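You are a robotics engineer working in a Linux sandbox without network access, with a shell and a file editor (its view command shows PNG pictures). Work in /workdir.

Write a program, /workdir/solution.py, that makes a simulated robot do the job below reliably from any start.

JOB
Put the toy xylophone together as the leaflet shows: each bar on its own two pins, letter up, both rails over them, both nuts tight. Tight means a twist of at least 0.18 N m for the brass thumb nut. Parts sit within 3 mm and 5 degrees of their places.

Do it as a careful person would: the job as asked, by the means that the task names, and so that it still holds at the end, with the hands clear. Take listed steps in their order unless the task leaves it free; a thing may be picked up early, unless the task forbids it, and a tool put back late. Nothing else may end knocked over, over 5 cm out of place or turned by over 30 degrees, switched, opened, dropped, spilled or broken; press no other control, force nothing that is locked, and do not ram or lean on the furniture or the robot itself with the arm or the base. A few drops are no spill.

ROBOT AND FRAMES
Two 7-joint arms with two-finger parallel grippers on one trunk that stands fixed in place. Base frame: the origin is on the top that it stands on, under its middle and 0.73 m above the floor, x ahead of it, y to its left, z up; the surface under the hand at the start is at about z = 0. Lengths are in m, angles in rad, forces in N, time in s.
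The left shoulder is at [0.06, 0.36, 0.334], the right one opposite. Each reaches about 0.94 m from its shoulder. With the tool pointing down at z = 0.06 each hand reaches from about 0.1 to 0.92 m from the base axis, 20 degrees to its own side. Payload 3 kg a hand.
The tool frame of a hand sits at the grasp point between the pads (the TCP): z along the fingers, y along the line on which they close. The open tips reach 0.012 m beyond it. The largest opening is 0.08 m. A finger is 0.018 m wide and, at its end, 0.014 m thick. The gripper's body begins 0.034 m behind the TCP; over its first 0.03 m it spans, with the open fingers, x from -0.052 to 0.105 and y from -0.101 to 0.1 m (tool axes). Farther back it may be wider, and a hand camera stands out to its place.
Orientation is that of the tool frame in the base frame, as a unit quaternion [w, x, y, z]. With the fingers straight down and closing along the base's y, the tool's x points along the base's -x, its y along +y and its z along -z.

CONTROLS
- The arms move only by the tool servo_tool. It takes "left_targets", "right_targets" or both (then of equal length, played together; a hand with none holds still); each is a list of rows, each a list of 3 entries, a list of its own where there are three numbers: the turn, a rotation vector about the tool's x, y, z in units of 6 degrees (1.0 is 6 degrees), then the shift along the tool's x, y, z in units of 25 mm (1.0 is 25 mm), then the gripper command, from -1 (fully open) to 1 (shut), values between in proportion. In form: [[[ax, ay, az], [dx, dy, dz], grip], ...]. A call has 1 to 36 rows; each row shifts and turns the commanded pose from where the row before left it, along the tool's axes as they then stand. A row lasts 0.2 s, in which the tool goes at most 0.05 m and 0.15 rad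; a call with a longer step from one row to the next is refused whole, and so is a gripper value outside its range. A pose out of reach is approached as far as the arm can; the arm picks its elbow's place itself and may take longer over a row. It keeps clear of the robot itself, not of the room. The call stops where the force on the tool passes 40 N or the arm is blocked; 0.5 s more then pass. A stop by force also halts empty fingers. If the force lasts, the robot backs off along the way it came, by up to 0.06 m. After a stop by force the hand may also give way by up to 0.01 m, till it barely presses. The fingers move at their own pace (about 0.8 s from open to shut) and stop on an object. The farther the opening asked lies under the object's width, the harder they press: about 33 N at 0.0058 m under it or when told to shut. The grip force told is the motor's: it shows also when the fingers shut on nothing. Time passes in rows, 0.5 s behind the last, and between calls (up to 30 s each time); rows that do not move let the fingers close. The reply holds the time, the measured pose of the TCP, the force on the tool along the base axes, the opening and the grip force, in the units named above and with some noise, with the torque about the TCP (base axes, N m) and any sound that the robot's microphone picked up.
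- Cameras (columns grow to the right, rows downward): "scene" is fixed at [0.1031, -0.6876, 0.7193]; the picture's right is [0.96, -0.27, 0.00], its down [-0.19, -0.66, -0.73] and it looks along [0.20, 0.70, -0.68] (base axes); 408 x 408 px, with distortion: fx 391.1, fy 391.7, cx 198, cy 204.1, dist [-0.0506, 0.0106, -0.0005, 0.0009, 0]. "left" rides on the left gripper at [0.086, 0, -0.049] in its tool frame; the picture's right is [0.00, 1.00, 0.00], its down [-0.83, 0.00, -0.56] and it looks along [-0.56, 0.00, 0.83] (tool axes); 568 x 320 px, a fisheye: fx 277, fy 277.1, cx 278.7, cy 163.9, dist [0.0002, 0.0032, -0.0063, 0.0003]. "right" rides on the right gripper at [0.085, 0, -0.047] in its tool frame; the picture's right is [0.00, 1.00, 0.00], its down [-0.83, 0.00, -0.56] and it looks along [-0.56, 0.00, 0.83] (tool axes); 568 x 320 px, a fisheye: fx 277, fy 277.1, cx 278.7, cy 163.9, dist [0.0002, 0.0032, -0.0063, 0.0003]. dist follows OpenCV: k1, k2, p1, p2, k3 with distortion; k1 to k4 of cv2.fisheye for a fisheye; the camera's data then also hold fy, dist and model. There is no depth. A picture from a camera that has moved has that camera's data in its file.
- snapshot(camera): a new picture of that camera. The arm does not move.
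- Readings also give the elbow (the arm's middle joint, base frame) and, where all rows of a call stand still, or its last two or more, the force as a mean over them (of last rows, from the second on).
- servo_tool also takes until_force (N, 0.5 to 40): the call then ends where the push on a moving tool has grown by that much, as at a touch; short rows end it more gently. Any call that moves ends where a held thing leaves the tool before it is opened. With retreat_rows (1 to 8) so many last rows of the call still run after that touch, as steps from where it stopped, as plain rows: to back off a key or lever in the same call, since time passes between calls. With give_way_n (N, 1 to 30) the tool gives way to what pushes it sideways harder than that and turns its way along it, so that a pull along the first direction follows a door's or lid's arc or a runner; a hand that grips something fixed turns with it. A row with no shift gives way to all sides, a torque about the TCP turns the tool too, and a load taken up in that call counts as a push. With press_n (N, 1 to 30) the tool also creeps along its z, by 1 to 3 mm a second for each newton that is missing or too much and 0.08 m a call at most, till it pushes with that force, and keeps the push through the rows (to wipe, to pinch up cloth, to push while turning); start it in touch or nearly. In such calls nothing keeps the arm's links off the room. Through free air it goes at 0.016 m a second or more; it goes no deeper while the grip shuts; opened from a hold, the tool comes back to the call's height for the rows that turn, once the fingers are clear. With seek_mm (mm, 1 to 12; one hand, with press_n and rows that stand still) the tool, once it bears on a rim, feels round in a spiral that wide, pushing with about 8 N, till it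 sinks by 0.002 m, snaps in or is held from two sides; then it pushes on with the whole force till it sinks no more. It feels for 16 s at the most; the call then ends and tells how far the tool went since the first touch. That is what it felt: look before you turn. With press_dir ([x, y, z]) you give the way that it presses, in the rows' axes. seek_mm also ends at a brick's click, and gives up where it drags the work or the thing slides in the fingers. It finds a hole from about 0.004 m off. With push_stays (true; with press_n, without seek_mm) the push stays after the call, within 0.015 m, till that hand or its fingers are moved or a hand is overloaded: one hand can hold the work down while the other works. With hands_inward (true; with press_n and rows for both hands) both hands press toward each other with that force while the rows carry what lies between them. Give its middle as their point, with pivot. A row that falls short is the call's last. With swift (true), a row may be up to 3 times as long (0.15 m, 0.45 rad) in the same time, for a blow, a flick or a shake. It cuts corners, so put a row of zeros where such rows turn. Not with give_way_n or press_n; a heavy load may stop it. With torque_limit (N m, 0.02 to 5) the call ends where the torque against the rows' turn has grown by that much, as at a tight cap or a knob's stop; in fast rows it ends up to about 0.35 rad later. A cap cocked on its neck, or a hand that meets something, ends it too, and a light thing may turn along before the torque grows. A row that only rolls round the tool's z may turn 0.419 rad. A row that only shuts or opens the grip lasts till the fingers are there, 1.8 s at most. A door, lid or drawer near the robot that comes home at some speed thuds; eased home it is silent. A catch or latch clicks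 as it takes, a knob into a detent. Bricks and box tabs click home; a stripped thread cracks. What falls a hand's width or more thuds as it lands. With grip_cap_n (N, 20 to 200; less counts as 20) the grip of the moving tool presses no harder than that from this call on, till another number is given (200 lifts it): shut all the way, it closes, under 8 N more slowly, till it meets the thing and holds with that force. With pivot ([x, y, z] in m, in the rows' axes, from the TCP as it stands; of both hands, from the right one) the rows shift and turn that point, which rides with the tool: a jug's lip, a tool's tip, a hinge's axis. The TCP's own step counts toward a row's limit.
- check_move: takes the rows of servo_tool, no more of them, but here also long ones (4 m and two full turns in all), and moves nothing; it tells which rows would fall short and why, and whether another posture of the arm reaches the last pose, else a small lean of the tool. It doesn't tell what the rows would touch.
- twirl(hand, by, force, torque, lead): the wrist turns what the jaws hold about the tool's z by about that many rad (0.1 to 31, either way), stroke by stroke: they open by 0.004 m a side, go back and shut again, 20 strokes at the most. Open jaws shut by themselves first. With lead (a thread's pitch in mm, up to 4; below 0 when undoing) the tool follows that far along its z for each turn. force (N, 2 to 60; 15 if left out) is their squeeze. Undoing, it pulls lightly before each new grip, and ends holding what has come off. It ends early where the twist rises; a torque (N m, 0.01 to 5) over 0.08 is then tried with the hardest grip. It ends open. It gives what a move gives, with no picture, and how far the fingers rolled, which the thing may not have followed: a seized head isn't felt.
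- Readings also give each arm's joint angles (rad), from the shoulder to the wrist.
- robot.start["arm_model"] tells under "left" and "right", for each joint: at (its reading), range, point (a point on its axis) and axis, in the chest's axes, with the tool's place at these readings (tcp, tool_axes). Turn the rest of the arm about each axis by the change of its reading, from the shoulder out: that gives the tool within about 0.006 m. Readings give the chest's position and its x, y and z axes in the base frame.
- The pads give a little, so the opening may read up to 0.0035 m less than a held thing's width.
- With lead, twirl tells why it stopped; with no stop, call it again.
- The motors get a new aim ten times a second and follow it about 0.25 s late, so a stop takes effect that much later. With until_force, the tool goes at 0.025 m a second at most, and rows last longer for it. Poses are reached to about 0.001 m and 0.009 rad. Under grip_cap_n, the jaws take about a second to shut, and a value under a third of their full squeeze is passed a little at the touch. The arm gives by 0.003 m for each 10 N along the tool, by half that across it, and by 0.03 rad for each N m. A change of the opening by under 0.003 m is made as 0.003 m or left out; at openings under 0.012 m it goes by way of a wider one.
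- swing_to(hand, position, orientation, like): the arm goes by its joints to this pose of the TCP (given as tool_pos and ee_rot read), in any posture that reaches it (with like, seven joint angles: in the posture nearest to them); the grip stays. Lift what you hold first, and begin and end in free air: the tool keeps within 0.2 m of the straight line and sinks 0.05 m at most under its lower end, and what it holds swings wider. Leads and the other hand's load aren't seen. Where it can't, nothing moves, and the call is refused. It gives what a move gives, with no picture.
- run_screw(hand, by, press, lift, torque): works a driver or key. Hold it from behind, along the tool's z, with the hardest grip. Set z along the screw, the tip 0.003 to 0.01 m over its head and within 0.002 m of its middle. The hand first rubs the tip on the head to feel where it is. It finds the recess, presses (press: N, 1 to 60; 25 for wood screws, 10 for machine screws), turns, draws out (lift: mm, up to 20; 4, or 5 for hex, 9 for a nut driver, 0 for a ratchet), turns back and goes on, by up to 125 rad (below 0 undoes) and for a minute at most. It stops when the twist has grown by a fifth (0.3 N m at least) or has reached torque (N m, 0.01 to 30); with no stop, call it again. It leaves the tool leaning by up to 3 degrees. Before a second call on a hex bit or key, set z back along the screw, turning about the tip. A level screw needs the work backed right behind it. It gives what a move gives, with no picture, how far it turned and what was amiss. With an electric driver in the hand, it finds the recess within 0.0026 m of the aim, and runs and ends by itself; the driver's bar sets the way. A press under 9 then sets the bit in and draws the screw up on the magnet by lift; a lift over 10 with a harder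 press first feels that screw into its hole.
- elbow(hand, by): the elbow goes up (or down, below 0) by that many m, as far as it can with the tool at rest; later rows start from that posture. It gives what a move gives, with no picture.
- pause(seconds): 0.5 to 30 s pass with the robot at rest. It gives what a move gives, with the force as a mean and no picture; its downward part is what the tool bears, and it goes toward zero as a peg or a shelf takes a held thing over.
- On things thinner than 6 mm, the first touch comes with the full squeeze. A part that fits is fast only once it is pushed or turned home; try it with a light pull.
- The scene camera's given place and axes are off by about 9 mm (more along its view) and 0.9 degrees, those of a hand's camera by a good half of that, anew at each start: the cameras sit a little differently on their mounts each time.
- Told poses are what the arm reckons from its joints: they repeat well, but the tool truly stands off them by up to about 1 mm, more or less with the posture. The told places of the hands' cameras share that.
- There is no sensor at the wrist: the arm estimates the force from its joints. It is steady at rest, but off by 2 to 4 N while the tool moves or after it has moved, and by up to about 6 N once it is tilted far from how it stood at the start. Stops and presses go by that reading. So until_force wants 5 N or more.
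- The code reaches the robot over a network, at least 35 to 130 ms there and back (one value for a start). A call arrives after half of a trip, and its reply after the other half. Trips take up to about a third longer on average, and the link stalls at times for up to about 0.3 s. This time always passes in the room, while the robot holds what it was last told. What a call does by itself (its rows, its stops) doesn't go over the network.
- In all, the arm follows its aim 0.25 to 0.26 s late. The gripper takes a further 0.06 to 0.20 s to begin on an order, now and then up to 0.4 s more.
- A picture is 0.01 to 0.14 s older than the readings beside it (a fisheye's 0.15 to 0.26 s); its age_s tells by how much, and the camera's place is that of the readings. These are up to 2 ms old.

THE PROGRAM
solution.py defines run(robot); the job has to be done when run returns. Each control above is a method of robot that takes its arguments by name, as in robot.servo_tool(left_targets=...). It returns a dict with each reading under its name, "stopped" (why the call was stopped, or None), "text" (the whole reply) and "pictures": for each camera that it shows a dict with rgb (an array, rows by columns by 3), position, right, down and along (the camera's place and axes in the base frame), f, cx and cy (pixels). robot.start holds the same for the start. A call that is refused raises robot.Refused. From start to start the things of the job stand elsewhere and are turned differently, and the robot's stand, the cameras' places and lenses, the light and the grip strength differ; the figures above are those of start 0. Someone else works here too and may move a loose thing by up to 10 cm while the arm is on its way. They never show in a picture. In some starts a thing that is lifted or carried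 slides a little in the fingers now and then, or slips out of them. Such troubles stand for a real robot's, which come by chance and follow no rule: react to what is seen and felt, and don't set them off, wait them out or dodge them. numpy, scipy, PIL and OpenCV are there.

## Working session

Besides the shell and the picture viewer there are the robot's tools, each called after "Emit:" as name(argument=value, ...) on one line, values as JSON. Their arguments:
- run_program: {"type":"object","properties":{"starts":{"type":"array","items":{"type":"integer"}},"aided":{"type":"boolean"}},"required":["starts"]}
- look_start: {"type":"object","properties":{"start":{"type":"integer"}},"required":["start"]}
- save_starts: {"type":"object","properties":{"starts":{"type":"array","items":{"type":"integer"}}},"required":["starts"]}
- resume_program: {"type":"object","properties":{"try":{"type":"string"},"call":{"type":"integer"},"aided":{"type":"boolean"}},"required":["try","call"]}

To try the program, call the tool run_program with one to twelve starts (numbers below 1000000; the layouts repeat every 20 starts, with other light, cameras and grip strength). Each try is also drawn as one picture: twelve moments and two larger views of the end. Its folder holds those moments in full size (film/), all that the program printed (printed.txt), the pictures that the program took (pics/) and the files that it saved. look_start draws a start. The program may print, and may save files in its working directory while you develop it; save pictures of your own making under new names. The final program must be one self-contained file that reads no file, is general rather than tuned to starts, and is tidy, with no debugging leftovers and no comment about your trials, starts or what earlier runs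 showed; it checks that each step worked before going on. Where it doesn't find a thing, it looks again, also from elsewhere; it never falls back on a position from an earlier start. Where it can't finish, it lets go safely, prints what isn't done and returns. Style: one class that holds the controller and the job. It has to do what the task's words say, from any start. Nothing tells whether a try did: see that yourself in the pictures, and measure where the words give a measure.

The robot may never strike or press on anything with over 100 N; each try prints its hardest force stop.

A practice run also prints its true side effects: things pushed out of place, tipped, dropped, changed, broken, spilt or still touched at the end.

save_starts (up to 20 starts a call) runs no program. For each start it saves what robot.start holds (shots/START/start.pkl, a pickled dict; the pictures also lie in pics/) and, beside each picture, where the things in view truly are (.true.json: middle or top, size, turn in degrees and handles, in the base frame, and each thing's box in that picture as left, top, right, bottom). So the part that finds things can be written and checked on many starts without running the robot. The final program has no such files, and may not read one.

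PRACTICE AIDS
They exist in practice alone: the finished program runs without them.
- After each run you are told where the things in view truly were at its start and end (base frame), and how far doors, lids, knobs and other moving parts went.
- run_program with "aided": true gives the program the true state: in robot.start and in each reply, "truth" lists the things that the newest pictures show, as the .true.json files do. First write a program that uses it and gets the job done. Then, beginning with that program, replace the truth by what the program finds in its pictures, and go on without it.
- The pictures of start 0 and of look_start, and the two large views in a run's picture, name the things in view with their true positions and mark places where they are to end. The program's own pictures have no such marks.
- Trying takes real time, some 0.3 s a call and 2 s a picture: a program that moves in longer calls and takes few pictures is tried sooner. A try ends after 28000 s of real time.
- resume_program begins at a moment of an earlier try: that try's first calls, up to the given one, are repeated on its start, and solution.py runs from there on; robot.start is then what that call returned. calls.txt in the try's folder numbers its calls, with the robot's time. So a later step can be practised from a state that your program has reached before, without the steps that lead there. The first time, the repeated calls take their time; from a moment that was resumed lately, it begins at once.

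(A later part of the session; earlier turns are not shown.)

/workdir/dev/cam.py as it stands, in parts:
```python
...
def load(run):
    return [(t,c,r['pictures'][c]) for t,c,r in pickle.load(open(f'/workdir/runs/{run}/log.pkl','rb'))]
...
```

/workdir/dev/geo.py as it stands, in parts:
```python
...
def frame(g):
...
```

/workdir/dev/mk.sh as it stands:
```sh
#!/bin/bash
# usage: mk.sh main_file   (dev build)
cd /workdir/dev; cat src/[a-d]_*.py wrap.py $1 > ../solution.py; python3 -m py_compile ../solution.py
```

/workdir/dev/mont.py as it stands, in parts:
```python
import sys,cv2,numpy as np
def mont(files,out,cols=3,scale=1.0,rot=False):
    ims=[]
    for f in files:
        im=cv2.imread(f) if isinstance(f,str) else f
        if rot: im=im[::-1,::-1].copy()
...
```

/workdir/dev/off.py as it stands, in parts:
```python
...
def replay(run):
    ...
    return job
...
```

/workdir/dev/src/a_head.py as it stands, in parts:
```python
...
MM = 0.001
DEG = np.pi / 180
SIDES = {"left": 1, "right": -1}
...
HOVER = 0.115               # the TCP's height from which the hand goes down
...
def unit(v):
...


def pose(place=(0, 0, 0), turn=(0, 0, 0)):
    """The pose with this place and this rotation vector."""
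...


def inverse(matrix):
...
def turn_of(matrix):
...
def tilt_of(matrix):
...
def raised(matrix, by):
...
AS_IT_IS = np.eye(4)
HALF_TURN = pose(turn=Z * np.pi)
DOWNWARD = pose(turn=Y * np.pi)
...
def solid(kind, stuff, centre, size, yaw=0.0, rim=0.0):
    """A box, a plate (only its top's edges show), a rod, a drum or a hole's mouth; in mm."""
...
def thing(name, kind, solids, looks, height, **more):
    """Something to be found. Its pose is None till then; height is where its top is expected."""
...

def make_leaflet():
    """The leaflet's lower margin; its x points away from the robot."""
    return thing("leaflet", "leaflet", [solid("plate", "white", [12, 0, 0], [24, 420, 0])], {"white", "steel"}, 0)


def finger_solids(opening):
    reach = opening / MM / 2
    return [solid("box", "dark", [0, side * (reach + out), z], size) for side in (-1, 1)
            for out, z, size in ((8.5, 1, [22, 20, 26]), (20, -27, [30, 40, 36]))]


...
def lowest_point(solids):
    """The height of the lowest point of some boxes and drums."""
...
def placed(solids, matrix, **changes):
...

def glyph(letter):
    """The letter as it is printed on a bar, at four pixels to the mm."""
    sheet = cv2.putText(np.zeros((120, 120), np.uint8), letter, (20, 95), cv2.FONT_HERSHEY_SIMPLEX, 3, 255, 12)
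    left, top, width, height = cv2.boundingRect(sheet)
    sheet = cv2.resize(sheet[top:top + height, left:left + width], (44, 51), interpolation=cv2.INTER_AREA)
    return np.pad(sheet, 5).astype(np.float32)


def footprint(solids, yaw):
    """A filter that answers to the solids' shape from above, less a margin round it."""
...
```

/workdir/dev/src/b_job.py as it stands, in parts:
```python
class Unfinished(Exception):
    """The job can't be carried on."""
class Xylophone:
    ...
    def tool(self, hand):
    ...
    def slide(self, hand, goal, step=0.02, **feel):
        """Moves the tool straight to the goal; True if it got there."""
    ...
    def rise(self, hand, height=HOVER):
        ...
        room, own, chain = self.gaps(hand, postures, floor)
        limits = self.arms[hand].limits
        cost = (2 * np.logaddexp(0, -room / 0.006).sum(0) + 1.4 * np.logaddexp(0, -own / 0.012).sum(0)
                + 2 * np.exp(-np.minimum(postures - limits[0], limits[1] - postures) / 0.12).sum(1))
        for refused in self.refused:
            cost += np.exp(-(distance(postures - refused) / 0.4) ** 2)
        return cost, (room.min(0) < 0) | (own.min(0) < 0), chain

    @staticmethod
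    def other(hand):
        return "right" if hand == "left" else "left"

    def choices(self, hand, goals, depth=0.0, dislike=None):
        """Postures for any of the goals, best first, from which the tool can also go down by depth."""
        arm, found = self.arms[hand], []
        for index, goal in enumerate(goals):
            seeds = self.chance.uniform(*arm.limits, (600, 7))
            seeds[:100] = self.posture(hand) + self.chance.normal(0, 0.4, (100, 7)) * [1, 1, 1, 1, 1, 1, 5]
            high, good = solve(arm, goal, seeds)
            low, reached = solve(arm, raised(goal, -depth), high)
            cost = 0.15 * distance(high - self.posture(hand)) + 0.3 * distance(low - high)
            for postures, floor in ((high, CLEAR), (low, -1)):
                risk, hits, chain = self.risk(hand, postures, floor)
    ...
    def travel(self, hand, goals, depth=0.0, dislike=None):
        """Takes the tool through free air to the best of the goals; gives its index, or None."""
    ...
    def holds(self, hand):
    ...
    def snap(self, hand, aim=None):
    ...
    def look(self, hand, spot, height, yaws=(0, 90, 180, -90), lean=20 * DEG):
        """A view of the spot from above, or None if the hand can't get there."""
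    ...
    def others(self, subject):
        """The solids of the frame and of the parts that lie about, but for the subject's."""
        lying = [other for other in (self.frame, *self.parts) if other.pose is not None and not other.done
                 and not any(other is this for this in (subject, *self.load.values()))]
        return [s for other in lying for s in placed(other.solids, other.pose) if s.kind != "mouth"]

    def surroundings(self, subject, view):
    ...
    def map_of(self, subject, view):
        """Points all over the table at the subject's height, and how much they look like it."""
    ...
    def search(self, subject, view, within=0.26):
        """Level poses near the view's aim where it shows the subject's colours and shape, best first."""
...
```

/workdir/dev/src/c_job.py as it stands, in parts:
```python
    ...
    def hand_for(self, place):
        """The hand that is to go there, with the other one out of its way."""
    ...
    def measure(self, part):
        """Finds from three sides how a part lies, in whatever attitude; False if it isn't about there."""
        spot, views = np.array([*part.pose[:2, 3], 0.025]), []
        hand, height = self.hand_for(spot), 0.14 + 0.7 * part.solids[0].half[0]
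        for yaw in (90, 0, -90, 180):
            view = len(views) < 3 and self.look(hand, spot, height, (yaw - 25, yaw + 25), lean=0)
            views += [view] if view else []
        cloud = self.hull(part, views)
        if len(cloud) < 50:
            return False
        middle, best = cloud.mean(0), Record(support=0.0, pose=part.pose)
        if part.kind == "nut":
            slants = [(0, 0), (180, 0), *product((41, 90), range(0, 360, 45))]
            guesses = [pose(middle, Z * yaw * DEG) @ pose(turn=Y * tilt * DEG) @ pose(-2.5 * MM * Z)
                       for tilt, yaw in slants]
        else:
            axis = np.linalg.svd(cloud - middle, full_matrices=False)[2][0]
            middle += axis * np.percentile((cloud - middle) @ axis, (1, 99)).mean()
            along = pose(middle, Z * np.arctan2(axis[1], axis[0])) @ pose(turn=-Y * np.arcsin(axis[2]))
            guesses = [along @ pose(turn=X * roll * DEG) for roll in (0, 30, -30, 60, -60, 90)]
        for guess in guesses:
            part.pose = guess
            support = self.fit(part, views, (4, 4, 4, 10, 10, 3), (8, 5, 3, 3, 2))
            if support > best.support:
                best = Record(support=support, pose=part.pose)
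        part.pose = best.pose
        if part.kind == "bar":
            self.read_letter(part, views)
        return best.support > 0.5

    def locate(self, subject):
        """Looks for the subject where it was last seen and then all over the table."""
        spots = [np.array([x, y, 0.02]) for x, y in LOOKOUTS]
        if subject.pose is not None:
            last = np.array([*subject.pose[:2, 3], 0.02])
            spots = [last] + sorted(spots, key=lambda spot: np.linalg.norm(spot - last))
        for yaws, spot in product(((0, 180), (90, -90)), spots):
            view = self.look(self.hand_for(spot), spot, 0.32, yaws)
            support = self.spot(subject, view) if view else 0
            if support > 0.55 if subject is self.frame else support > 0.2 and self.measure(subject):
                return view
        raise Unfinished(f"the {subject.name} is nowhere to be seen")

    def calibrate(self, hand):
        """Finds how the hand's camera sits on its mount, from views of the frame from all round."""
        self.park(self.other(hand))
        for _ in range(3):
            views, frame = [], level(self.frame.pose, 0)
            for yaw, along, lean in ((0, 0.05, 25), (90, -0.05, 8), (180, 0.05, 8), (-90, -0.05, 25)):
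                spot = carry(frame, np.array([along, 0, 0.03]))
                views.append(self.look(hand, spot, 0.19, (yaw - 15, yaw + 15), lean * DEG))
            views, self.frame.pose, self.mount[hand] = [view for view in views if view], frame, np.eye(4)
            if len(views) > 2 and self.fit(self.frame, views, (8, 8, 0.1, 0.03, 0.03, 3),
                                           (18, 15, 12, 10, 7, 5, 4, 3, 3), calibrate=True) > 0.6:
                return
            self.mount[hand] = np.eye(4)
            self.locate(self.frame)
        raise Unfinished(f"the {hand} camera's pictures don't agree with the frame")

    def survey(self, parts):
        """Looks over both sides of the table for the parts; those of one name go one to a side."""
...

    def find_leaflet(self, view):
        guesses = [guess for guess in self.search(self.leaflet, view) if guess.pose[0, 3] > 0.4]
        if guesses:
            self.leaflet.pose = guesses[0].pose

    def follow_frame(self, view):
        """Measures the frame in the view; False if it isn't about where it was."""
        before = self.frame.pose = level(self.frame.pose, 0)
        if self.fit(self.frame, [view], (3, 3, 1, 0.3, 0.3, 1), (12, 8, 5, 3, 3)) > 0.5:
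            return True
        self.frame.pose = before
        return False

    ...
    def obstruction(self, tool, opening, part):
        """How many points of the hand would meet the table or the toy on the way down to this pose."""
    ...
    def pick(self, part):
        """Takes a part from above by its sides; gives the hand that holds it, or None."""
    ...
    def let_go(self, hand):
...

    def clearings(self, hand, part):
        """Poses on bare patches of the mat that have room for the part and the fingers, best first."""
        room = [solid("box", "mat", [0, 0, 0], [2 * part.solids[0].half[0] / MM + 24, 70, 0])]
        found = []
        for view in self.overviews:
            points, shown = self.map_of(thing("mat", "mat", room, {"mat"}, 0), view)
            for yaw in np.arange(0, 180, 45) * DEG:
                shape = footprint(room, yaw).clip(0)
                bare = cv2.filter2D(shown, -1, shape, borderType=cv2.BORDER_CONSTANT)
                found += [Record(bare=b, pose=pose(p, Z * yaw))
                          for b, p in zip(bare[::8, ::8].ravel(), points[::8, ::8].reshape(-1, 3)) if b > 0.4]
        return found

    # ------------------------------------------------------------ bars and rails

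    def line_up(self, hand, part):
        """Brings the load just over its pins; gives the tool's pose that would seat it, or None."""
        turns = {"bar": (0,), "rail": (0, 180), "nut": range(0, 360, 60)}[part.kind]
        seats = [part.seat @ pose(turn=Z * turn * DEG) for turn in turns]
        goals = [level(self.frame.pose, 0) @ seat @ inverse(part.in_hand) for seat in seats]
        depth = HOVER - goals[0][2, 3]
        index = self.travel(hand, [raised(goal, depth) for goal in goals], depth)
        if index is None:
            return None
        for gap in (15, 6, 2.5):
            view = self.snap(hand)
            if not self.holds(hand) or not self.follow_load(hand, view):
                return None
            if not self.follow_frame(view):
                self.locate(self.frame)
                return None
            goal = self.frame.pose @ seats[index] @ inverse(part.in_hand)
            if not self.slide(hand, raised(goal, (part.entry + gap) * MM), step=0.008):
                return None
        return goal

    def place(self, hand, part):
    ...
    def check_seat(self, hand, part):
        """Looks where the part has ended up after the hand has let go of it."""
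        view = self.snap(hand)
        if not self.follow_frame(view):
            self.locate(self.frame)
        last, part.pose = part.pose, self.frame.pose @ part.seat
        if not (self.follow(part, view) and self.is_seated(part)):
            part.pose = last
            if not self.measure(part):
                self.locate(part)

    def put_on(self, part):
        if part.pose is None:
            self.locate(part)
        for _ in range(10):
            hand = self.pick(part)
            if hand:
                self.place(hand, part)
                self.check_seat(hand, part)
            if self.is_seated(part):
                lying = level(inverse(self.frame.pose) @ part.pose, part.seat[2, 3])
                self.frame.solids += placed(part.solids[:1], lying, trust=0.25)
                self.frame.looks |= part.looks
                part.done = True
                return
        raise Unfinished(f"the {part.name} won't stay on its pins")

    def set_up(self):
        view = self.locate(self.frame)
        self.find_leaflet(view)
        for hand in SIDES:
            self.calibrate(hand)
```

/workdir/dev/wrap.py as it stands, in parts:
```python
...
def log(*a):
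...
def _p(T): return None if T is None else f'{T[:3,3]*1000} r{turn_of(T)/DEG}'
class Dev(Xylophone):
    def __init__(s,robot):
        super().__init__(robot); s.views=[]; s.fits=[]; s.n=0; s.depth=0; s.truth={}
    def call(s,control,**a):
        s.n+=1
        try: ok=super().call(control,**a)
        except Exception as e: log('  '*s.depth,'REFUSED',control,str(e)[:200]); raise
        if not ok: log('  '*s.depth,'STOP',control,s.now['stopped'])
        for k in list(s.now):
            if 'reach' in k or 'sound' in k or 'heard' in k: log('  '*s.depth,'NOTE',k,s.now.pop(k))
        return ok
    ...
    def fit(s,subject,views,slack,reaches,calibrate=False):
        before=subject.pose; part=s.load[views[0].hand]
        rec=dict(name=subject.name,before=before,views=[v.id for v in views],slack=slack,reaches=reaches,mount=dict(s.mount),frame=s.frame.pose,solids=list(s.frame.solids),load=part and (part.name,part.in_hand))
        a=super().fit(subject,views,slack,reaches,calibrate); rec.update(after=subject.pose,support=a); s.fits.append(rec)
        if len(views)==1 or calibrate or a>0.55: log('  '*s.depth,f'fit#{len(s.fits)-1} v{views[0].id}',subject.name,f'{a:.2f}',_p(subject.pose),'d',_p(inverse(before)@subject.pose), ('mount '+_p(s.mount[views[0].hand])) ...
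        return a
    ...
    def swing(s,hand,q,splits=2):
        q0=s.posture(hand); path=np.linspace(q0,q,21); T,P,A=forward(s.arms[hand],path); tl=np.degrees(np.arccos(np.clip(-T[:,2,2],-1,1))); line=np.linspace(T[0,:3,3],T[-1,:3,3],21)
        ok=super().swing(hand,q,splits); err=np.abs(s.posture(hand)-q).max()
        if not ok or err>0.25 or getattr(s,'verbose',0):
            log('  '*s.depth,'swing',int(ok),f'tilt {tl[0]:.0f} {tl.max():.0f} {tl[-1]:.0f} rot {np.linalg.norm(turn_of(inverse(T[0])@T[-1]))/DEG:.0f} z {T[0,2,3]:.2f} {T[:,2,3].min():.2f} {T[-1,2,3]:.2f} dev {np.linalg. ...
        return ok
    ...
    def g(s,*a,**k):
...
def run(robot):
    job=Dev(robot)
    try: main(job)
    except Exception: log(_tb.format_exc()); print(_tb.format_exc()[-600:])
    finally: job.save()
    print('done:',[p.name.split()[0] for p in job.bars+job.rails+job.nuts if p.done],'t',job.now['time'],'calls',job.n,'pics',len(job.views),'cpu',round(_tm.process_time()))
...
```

View /tmp/a.png

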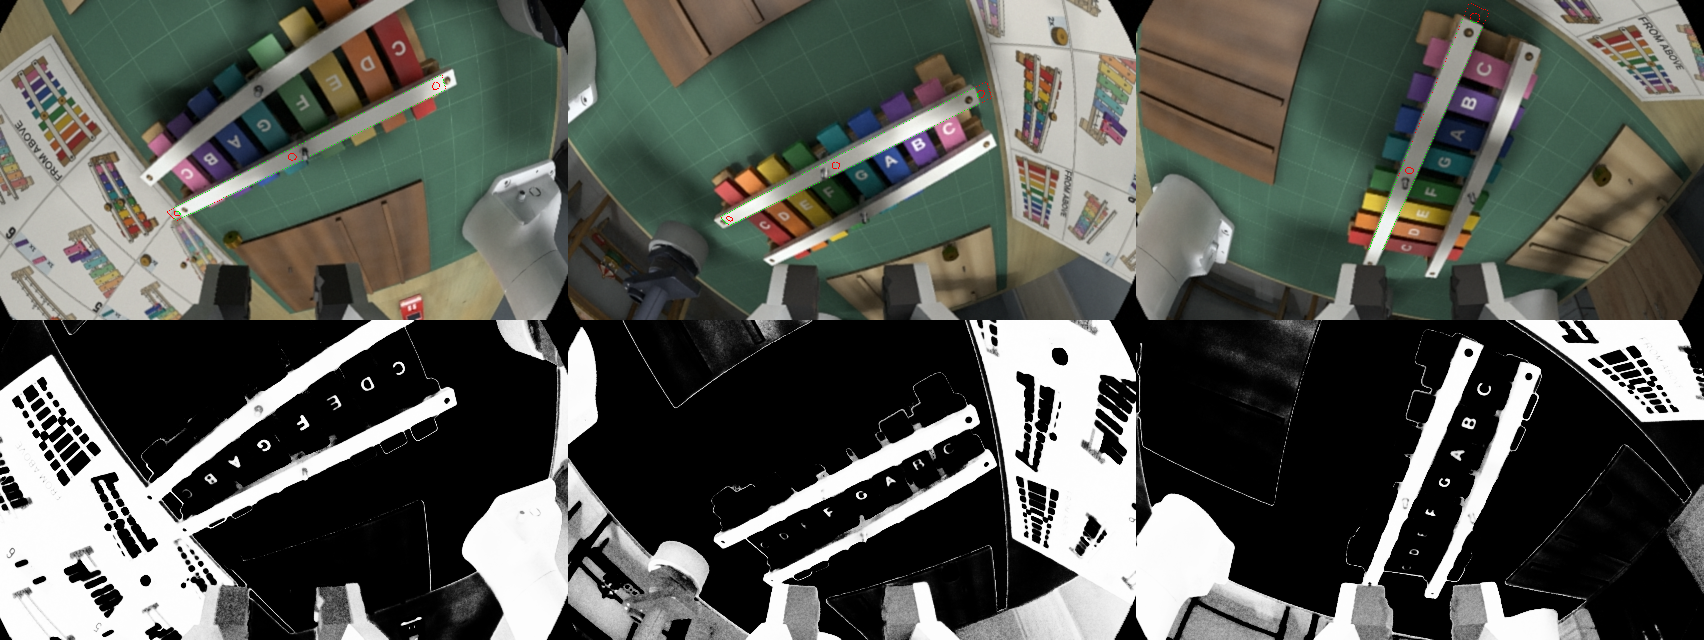

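```bash
cd /workdir/dev && python3 - <<'E'
a=open('src/a_head.py').read()
i=a.index("def make_leaflet"); j=a.index("def finger_solids")
a=a[:i]+'''def make_leaflet():
    """The leaflet, found by its lower margin. Its x points away from the robot, the way the sheet leans."""
    sheet = solid("box", "white", [97, 0, 132], [2, 440, 328])
    sheet.pose = sheet.pose @ pose(turn=Y * 36 * DEG)
    margin = solid("plate", "white", [12, 0, 0], [24, 420, 0])
    return thing("leaflet", "leaflet", [margin], {"white", "steel"}, 0, sheet=sheet)


'''+a[j:]
open('src/a_head.py','w').write(a)
b=open('src/b_job.py').read()
b=b.replace('''        return [s for other in lying for s in placed(other.solids, other.pose) if s.kind != "mouth"]
''','''        solids = [s for other in lying for s in placed(other.solids, other.pose) if s.kind != "mouth"]
        return solids + ([] if self.leaflet.pose is None else placed([self.leaflet.sheet], self.leaflet.pose))
''').replace("The solids of the frame and of the parts that lie about, but for the subject's.","The solids of the frame, the leaflet and the parts that lie about, but for the subject's.")
open('src/b_job.py','w').write(b)
c=open('src/c_job.py').read()
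i=c.index("        middle, best = cloud.mean(0)"); j=c.index("        for guess in guesses:\n            part.pose = guess")
c=c[:i]+'''        best = Record(support=0.0, pose=part.pose)
        for guess in attitudes(part, cloud):
            part.pose = guess'''+c[j+len("        for guess in guesses:\n            part.pose = guess"):]
i=c.index("    def clearings"); j=c.index("    # ------------------------------------------------------------ bars and rails")
c=c[:i]+'''    def clearings(self, hand, part):
        """Level poses on the barest patches of the mat near the frame with room for the part, best first."""
        room = [solid("box", "mat", [0, 0, 0], [2 * part.solids[0].half[0] / MM + 30, 70, 0])]
        spot = np.array([0.33, SIDES[hand] * 0.06, 0.0])
        view, found = self.look(hand, spot, 0.3, (0, 180)), []
        points, shown = self.map_of(thing("mat", "mat", room, {"mat"}, 0), view or self.snap(hand))
        for yaw in np.arange(0, 180, 30) * DEG:
            bare = cv2.filter2D(shown, -1, footprint(room, yaw).clip(0), borderType=cv2.BORDER_CONSTANT)
            bare = ndimage.gaussian_filter(bare, 6) + bare - 0.5 * np.linalg.norm(points - spot, axis=-1)
            for _ in range(3):
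                at = np.unravel_index(bare.argmax(), bare.shape)
                found.append(Record(score=bare[at], pose=pose(points[at], Z * yaw)))
                bare[np.linalg.norm(points - points[at], axis=-1) < 0.05] = -1
        return [place.pose for place in sorted(found, key=lambda place: -place.score)]

    def set_down(self, hand):
        """Sets the load on a bare patch of the mat, as near to upright as the hand can turn it there."""
        part, ways = self.load[hand], []
        lean = np.cross(part.in_hand[:3, 2], -Z)
        lean = unit(lean) * np.arccos(np.clip(-part.in_hand[2, 2], -1, 1))
        for (rank, place), turn, share in product(enumerate(self.clearings(hand, part)), (AS_IT_IS, HALF_TURN),
                                                  np.linspace(1, 0, 16)):
            lying = turn @ DOWNWARD @ pose(turn=share * lean) @ pose(turn=turn_of(part.in_hand))
            goal = raised(place @ lying, -lowest_point(placed(part.solids[:2], lying))) @ inverse(part.in_hand)
            blocked = self.obstruction(goal, part.width + 8 * MM, part)
            ways.append(Record(goal=goal, dislike=0.03 * rank + 3 * (1 - share) * np.linalg.norm(lean) + blocked))
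        ways = sorted(ways, key=lambda way: way.dislike)[:8]
        depth = HOVER - ways[0].goal[2, 3]
        index = self.travel(hand, [raised(way.goal, depth) for way in ways], depth, [way.dislike for way in ways])
        if index is not None and self.slide(hand, raised(ways[index].goal, 0.015), step=0.012):
            self.slide(hand, raised(ways[index].goal, -1 * MM), step=0.002, until_force=6)
        elif self.holds(hand):
            raise Unfinished(f"there is no room to set the {part.name} down")
        self.let_go(hand)

'''+c[j:]
open('src/c_job.py','w').write(c)
a=open('src/a_head.py').read()
a=a.replace('''def glyph(letter)''','''def attitudes(part, cloud):
    """Poses that the part may have if it fills this cloud of points."""
    middle, half = cloud.mean(0), part.solids[0].half[0]
    if part.kind == "nut":
        return [pose(middle, Z * yaw * DEG) @ pose(turn=Y * tilt * DEG) @ pose(-2.5 * MM * Z)
                for tilt, yaw in [(0, 0), (180, 0), *product((41, 90), range(0, 360, 45))]]
    core = cloud
    for _ in range(4):
        middle = core.mean(0)
        axis = np.linalg.svd(core - middle, full_matrices=False)[2][0]
        apart = np.linalg.norm(np.cross(cloud - middle, axis), axis=1)
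        core = cloud[apart <= np.percentile(apart, 70)]
    first, last = np.percentile((core - middle) @ axis, (0.5, 99.5))
    along = pose(middle, Z * np.arctan2(axis[1], axis[0])) @ pose(turn=-Y * np.arcsin(axis[2]))
    return [along @ pose(X * shift, X * roll * DEG) for shift in ((first + last) / 2, first + half, last - half)
            for roll in (0, 30, -30, 60, -60, 90)]


def glyph(letter)''')
open('src/a_head.py','w').write(a)
E
sed -i 's/^job=replay(.011_start15.); /job=replay("011_start15"); job.leaflet.pose=pose([0.515,0.034,0]); /' t7.py; python3 t7.py | tail -4; grep leaflet ../runs/011*/out.txt
```

```text
3633 [0.32 0.05 0.04] [ 0.14 -0.04  0.  ] [0.47 0.08 0.08]
True [0.32 0.06 0.05] [-3.06 -0.18  5.17] 0.9331384943548652 2.0571610927581787
3572 [0.32 0.06 0.05] [0.15 0.01 0.  ] [0.47 0.09 0.08]
True [0.32 0.06 0.05] [ 0.41 -0.04  5.15] 0.9453203848297776 2.8072526454925537
../runs/011_start11/out.txt:leaflet [517.5  77.5   0. ] r[ 0.  0. -3.]
../runs/011_start15/out.txt:leaflet [520.   72.5   0. ] r[0. 0. 0.]
../runs/011_start5/out.txt:leaflet [515.   77.5   0. ] r[0. 0. 0.]
../runs/011_start7/out.txt:leaflet [520.  75.   0.] r[0. 0. 0.]
```

```bash
cd /workdir/dev && cat > t7.py <<'E'
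from off import *
ims=[]
for run in ('011_start5','011_start11'):
    job=replay(run); V=job.D['views']; job.frame.pose=job.D['fits'][0]['after']
    P,S=job.map_of(job.leaflet,V[0]); ims+=[V[0].lens['rgb'][...,::-1].copy(),cv2.resize(((S[::-1,::-1]+0.4)*255).astype(np.uint8),(568,320))[...,None].repeat(3,2)]
    print([(round(g.score,2),g.pose[:2,3]) for g in job.search(job.leaflet,V[0])])
mont(ims,'/tmp/a.png',2,1)
E
python3 t7.py
```

```text
[(np.float32(0.33), array([0.52, 0.08])), (np.float32(0.33), array([ 0.52, -0.06])), (np.float32(0.33), array([0.52, 0.06])), (np.float32(0.33), array([ 0.52, -0.05])), (np.float32(0.32), array([0.52, 0.05])), (np.float32(0.32), array([ 0.52, -0.03])), (np.float32(0.32), array([ 0.52, -0.02])), (np.float32(0.32), array([ 0.52, -0.  ]))]
[(np.float32(0.33), array([0.52, 0.08])), (np.float32(0.33), array([ 0.51, -0.06])), (np.float32(0.32), array([ 0.51, -0.04])), (np.float32(0.32), array([ 0.51, -0.03])), (np.float32(0.32), array([0.52, 0.03])), (np.float32(0.31), array([0.51, 0.06])), (np.float32(0.31), array([ 0.51, -0.01])), (np.float32(0.31), array([0.52, 0.04]))]
```

View /tmp/a.png

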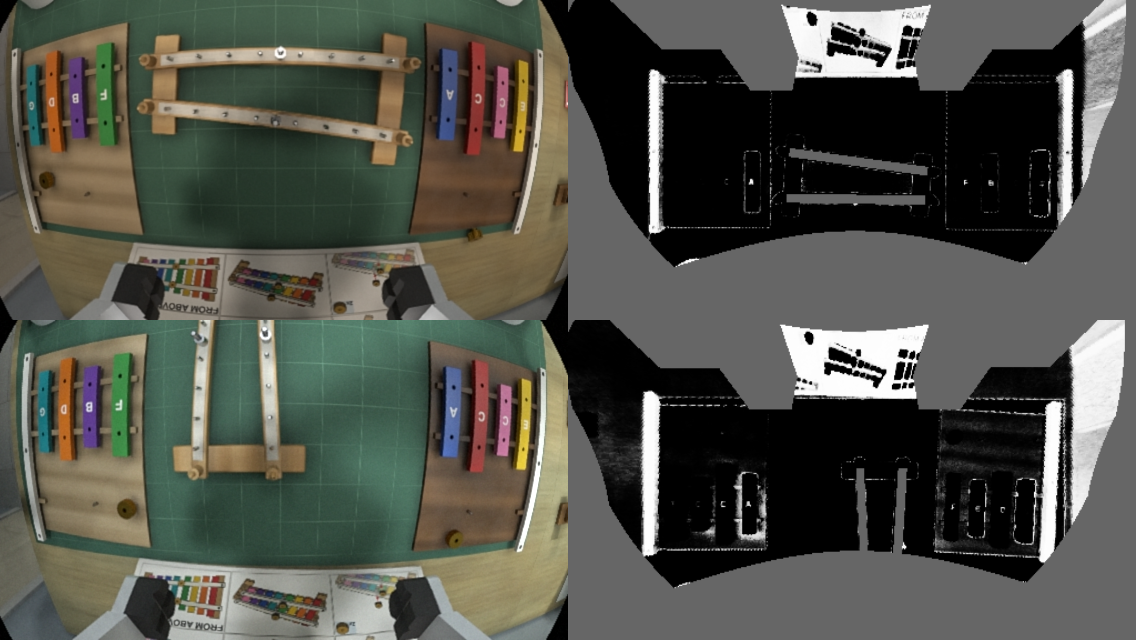

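```bash
cd /workdir/dev && python3 - <<'E'
c=open('src/c_job.py').read()
i=c.index("    def find_leaflet"); j=c.index("    def follow_frame")
c=c[:i]+'''    def find_leaflet(self):
        spot = np.array([0.44, 0.02, 0.0])
        view = self.look(self.hand_for(spot), spot, 0.33, (0,))
        guesses = self.search(self.leaflet, view) if view else []
        self.leaflet.pose = next((guess.pose for guess in guesses if guess.pose[0, 3] > 0.4), None)

'''+c[j:]
c=c.replace('''        view = self.locate(self.frame)
        self.find_leaflet(view)
''','''        self.locate(self.frame)
        self.find_leaflet()
''')
c=c.replace('''                return view
        raise Unfinished(f"the {subject.name} is nowhere''','''                return
        raise Unfinished(f"the {subject.name} is nowhere''')
c=c.replace('''            hand = self.pick(part)
            if hand:
                self.place(hand, part)
''','''            hand = self.pick(part)
            if hand and not self.held_squarely(part):
                self.set_down(hand)
                self.refind(part)
            elif hand:
                self.place(hand, part)
''')
c=c.replace('''            if not self.measure(part):
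                self.locate(part)
''','''            self.refind(part)
''')
c=c.replace('''    def calibrate(self, hand):''','''    def refind(self, part):
        if not self.measure(part):
            self.locate(part)

    def calibrate(self, hand):''')
c=c.replace('''    def line_up(self''','''    @staticmethod
    def held_squarely(part):
        """Whether the part can go on its pins as it is held."""
        off_middle = abs(part.in_hand[0, 3]) / part.solids[0].half[0]
        return tilt_of(DOWNWARD @ part.in_hand) < (4 if part.kind == "nut" else 12) * DEG and off_middle < 0.35

    def line_up(self''')
open('src/c_job.py','w').write(c)
w=open('wrap.py').read()
w=w.replace("        super().__init__(robot); s.views=[]","        super().__init__(_Tap(robot)); s.views=[]")
w=w.replace("class Dev(",'''class _Tap:
    def __init__(s,r): s._r=r
    def __getattr__(s,k): return getattr(s._r,k)
    def snapshot(s,**a):
        r=s._r.snapshot(**a)
        t=r.get('truth'); t=t.get('things',t) if isinstance(t,dict) else t
        if t: log('      TRUTH',[(x['name'].split()[-1],x['centre'],x['tilt'],x['yaw']) for x in t if 'nut' in x['name'] or 'frame' in x['name']])
        return r
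class Dev(''')
w=w.replace("if len(views)==1 or calibrate or a>0.55: log(","if calibrate or a>0.55 or reaches[0]>8: log(")
w=w.replace("print(_tb.format_exc()[-600:])","print(_tb.format_exc()[-150:])")
w=w.replace("            log('  '*s.depth,'swing',int(ok)","            if splits==2: log('  '*s.depth,'swing',int(ok)").replace("log('  '*s.depth,'REFUSED',control,str(e)[:200]); raise","control=='swing_to' or log('  '*s.depth,'REFUSED',control,str(e)[:200]); raise")
open('wrap.py','w').write(w)
E
cat > m3.py <<'E'
def tw(job,hand,**a):
    job.call('twirl',hand=hand,**a); log('TWIRL',a,job.tool(hand)[:3,3]*1000,job.now['text'][:60],'...',[ (k,v) for k,v in job.now.items() if not k.startswith(('left','right','chest','pictures','text','arm_model','truth'))],job.now[hand+'_opening'],job.now[hand+'_wrist_force'],job.now[hand+'_wrist_torque'])
def main(job):
    job.set_up(); log('leaflet',_p(job.leaflet.pose))
    job.survey(job.bars+job.rails+job.nuts)
    for n in job.nuts:
        if n.pose is None: job.locate(n)
        else: job.refind(n)
        log('NUT',_p(n.pose),tilt_of(n.pose)/DEG); print('nut',n.pose[:3,3]*1000,round(tilt_of(n.pose)/DEG))
    n=max(job.nuts,key=lambda n:tilt_of(n.pose))
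    for k in range(5):
        hand=job.pick(n)
        if hand and not job.held_squarely(n):
            job.set_down(hand); job.refind(n); log('NUT',_p(n.pose),tilt_of(n.pose)/DEG); print('nut',n.pose[:3,3]*1000,round(tilt_of(n.pose)/DEG))
        elif hand: break
    goal=job.line_up(hand,n)
    job.slide(hand,raised(goal,(n.entry-5)*MM),step=0.001,until_force=6); log('above seat',(job.tool(hand)[2,3]-goal[2,3])*1000,'entry',n.entry)
    job.snap(hand)
    for k in range(4):
        tw(job,hand,by=6.3,lead=1.0,torque=0.25); 
        if k==0: log(job.now['text'])
        job.snap(hand)
    job.rise(hand); job.snap(hand)
E
./mk.sh m3.py
```

```text
(no output)
```

Emit:
run_program(starts=[5,7,8,15], aided=true)

```text
start 5: the program ran to its end; ended at 166 s after 119 calls; force stops 0; side effects: none; picture: runs/012_start5/film.png
truly, at the start (base frame, m): xylophone frame middle [0.296, 0.012, 0.035], turned -94.0 degrees; blue tone bar middle [0.292, 0.225, 0.021], turned -90.0 degrees; red tone bar middle [0.292, 0.275, 0.021], turned -90.0 degrees; pink tone bar middle [0.292, 0.325, 0.021], turned -90.0 degrees; yellow tone bar middle [0.292, 0.375, 0.021], turned -90.0 degrees; keeper rail middle [0.35, 0.425, 0.021], turned 0.0 degrees; green tone bar middle [0.293, -0.204, 0.021], turned -90.0 degrees; purple tone bar middle [0.293, -0.254, 0.021], turned -90.0 degrees; orange tone bar middle [0.293, -0.304, 0.021], turned -90.0 degrees; teal tone bar middle [0.293, -0.354, 0.021], turned -90.0 degrees; keeper rail middle [0.35, -0.404, 0.021], turned 0.0 degrees; brass thumb nut middle [0.5, 0.326, 0.011], turned 80.0 degrees; brass thumb nut middle [0.409, -0.346, 0.017], turned -140.0 degrees; xylophone leaflet middle [0.602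, 0.01, 0.133], turned -90.0 degrees; pale parts board middle [0.345, -0.304, 0.01], turned -90.0 degrees; window handle middle [0.779, 0.107, 0.644], turned to 0.0 degrees (shut 0.0, open 90.0)
truly, at the end (base frame, m): xylophone frame middle [0.296, 0.012, 0.035], turned -94.0 degrees; blue tone bar middle [0.292, 0.225, 0.021], turned -90.0 degrees; red tone bar middle [0.292, 0.275, 0.021], turned -90.0 degrees; pink tone bar middle [0.292, 0.325, 0.021], turned -90.0 degrees; yellow tone bar middle [0.292, 0.375, 0.021], turned -90.0 degrees; keeper rail middle [0.35, 0.425, 0.021], turned 0.0 degrees; green tone bar middle [0.293, -0.204, 0.021], turned -90.0 degrees; purple tone bar middle [0.293, -0.254, 0.021], turned -90.0 degrees; orange tone bar middle [0.293, -0.304, 0.021], turned -90.0 degrees; teal tone bar middle [0.293, -0.354, 0.021], turned -90.0 degrees; keeper rail middle [0.35, -0.404, 0.021], turned 0.0 degrees; brass thumb nut middle [0.5, 0.326, 0.011], turned 80.0 degrees; brass thumb nut middle [0.409, -0.346, 0.017], turned -140.0 degrees; dark parts board middle [0.345, 0.325, 0.01], turned -90.0 degrees; buggy wing middle [0.45, 0.6, 0.043], turned -90.0 degrees; xylophone leaflet middle [0.602, 0.01, 0.133], turned -90.0 degrees
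truly, parts that move: window handle turns from 0 (shut) to 90 (open) degrees: 0 at the start, 0 to 0 on the way, 0 at the end
nut [500.6 325.8  10.6] 45
nut [ 409.3 -345.9   17.4] 1
seats]
                                                        ^^^^^^^^^^^^
AttributeError: 'types.SimpleNamespace' object has no attribute 'in_hand'

done: [] t 166.4 calls 119 pics 27 cpu 35

start 7: the program ran to its end; ended at 391 s after 189 calls; force stops 0; side effects: none; picture: runs/012_start7/film.png
truly, at the start (base frame, m): xylophone frame middle [0.273, 0.063, 0.035], turned -85.0 degrees; blue tone bar middle [0.292, 0.275, 0.021], turned -90.0 degrees; red tone bar middle [0.292, 0.325, 0.021], turned -90.0 degrees; pink tone bar middle [0.292, 0.375, 0.021], turned -90.0 degrees; yellow tone bar middle [0.292, 0.425, 0.021], turned -90.0 degrees; keeper rail middle [0.35, 0.475, 0.021], turned 0.0 degrees; green tone bar middle [0.277, -0.17, 0.021], turned -87.0 degrees; purple tone bar middle [0.279, -0.22, 0.021], turned -87.0 degrees; orange tone bar middle [0.282, -0.27, 0.021], turned -87.0 degrees; teal tone bar middle [0.285, -0.32, 0.021], turned -87.0 degrees; keeper rail middle [0.345, -0.366, 0.021], turned 3.0 degrees; brass thumb nut middle [0.507, 0.328, 0.013], turned 95.0 degrees; brass thumb nut middle [0.408, -0.321, 0.017], turned 78.0 degrees; xylophone leaflet middle [0.614, 0.052, 0.133], turned -89.0 degrees
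truly, at the end (base frame, m): xylophone frame middle [0.274, 0.052, 0.035], turned -108.0 degrees; blue tone bar middle [0.292, 0.275, 0.021], turned -90.0 degrees; red tone bar middle [0.292, 0.325, 0.021], turned -90.0 degrees; pink tone bar middle [0.292, 0.375, 0.021], turned -90.0 degrees; yellow tone bar middle [0.292, 0.425, 0.021], turned -90.0 degrees; keeper rail middle [0.35, 0.475, 0.021], turned 0.0 degrees; green tone bar middle [0.277, -0.17, 0.021], turned -87.0 degrees; purple tone bar middle [0.279, -0.22, 0.021], turned -87.0 degrees; orange tone bar middle [0.282, -0.27, 0.021], turned -87.0 degrees; teal tone bar middle [0.285, -0.32, 0.021], turned -87.0 degrees; keeper rail middle [0.345, -0.366, 0.021], turned 3.0 degrees; brass thumb nut middle [0.241, 0.063, 0.069], turned -59.0 degrees; brass thumb nut middle [0.408, -0.321, 0.017], turned 78.0 degrees; dark parts board middle [0.345, 0.375, 0.01], turned -90.0 degrees; pale parts board middle [0.335, -0.267, 0.01], turned -87.0 degrees; xylophone leaflet middle [0.614, 0.052, 0.133], turned -89.0 degrees
nut [507.6 328.7  11.9] 89
nut [ 406.6 -321.2   16.9] 1
nut [373.4  56.7  10.5] 43
nut [389.4  82.5   9.5] 2
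done: [] t 391.2 calls 189 pics 41 cpu 44

start 8: the program ran to its end; ended at 231 s after 147 calls; force stops 0; side effects: none; picture: runs/012_start8/film.png
truly, at the start (base frame, m): xylophone frame middle [0.275, 0.002, 0.035], turned -93.0 degrees; blue tone bar middle [0.292, 0.225, 0.021], turned -90.0 degrees; red tone bar middle [0.292, 0.275, 0.021], turned -90.0 degrees; pink tone bar middle [0.292, 0.325, 0.021], turned -90.0 degrees; yellow tone bar middle [0.292, 0.375, 0.021], turned -90.0 degrees; keeper rail middle [0.35, 0.425, 0.021], turned 0.0 degrees; green tone bar middle [0.293, -0.222, 0.021], turned -91.0 degrees; purple tone bar middle [0.291, -0.272, 0.021], turned -91.0 degrees; orange tone bar middle [0.29, -0.322, 0.021], turned -91.0 degrees; teal tone bar middle [0.289, -0.372, 0.021], turned -91.0 degrees; keeper rail middle [0.345, -0.423, 0.021], turned -1.0 degrees; brass thumb nut middle [0.479, 0.311, 0.017], turned -45.0 degrees; brass thumb nut middle [0.504, -0.244, 0.011], turned 160.0 degrees; xylophone leaflet middle [0.604, 0.001, 0.133], turned -90.0 degrees; pale parts board middle [0.343, -0.323, 0.01], turned -91.0 degrees
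truly, at the end (base frame, m): xylophone frame middle [0.275, 0.002, 0.035], turned -93.0 degrees; blue tone bar middle [0.292, 0.225, 0.021], turned -90.0 degrees; red tone bar middle [0.292, 0.275, 0.021], turned -90.0 degrees; pink tone bar middle [0.292, 0.325, 0.021], turned -90.0 degrees; yellow tone bar middle [0.292, 0.375, 0.021], turned -90.0 degrees; keeper rail middle [0.35, 0.425, 0.021], turned 0.0 degrees; green tone bar middle [0.293, -0.222, 0.021], turned -91.0 degrees; purple tone bar middle [0.291, -0.272, 0.021], turned -91.0 degrees; orange tone bar middle [0.29, -0.322, 0.021], turned -91.0 degrees; teal tone bar middle [0.289, -0.372, 0.021], turned -91.0 degrees; keeper rail middle [0.345, -0.423, 0.021], turned -1.0 degrees; brass thumb nut middle [0.479, 0.311, 0.017], turned -45.0 degrees; brass thumb nut middle [0.284, 0.023, 0.009], turned 110.0 degrees; xylophone leaflet middle [0.605, 0.001, 0.133], turned -89.0 degrees; pale parts board middle [0.343, -0.323, 0.01], turned -91.0 degrees; dark parts board middle [0.345, 0.325, 0.01], turned -90.0 degrees
nut [478.7 310.7  16.9] 0
nut [ 503.3 -244.4   10.1] 46
nut [377.1 -60.8   7.2] 1
done: [] t 230.8 calls 147 pics 35 cpu 40

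start 15: the program ran to its end; ended at 133 s after 95 calls; force stops 0; side effects: none; picture: runs/012_start15/film.png
truly, at the start (base frame, m): xylophone frame middle [0.325, 0.026, 0.035], turned 8.0 degrees; blue tone bar middle [0.293, 0.225, 0.021], turned -90.0 degrees; red tone bar middle [0.292, 0.275, 0.021], turned -90.0 degrees; pink tone bar middle [0.292, 0.325, 0.021], turned -90.0 degrees; yellow tone bar middle [0.292, 0.375, 0.021], turned -90.0 degrees; keeper rail middle [0.35, 0.425, 0.021], turned 0.0 degrees; green tone bar middle [0.282, -0.204, 0.021], turned -89.0 degrees; purple tone bar middle [0.283, -0.254, 0.021], turned -89.0 degrees; orange tone bar middle [0.284, -0.304, 0.021], turned -89.0 degrees; teal tone bar middle [0.284, -0.354, 0.021], turned -89.0 degrees; keeper rail middle [0.342, -0.403, 0.021], turned 1.0 degrees; brass thumb nut middle [0.474, 0.182, 0.013], turned -4.0 degrees; brass thumb nut middle [0.405, -0.188, 0.017], turned -100.0 degrees; xylophone leaflet middle [0.611, 0.034, 0.133], turned -89.0 degrees; pale parts board middle [0.336, -0.303, 0.01], turned -89.0 degrees
truly, at the end (base frame, m): xylophone frame middle [0.325, 0.026, 0.035], turned 8.0 degrees; blue tone bar middle [0.293, 0.225, 0.021], turned -90.0 degrees; red tone bar middle [0.292, 0.275, 0.021], turned -90.0 degrees; pink tone bar middle [0.292, 0.325, 0.021], turned -90.0 degrees; yellow tone bar middle [0.292, 0.375, 0.021], turned -90.0 degrees; keeper rail middle [0.35, 0.425, 0.021], turned 0.0 degrees; green tone bar middle [0.282, -0.204, 0.021], turned -89.0 degrees; purple tone bar middle [0.283, -0.254, 0.021], turned -89.0 degrees; orange tone bar middle [0.284, -0.304, 0.021], turned -89.0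 degrees; teal tone bar middle [0.284, -0.354, 0.021], turned -89.0 degrees; keeper rail middle [0.342, -0.403, 0.021], turned 1.0 degrees; brass thumb nut middle [0.474, 0.182, 0.013], turned -4.0 degrees; brass thumb nut middle [0.405, -0.188, 0.017], turned -100.0 degrees; buggy wing middle [0.45, 0.6, 0.043], turned -90.0 degrees; dark parts board middle [0.345, 0.325, 0.01], turned -90.0 degrees; pale parts board middle [0.336, -0.303, 0.01], turned -89.0 degrees
nut [472.7 183.3  15.3] 83
nut [ 404.9 -188.5   16.7] 1
  File "solution.py", line 970, in pick
    raise Unfinished(f"the {part.name} is out of reach")
<run_path>.Unfinished: the thumb nut is out of reach

done: [] t 133.0 calls 95 pics 18 cpu 28
```

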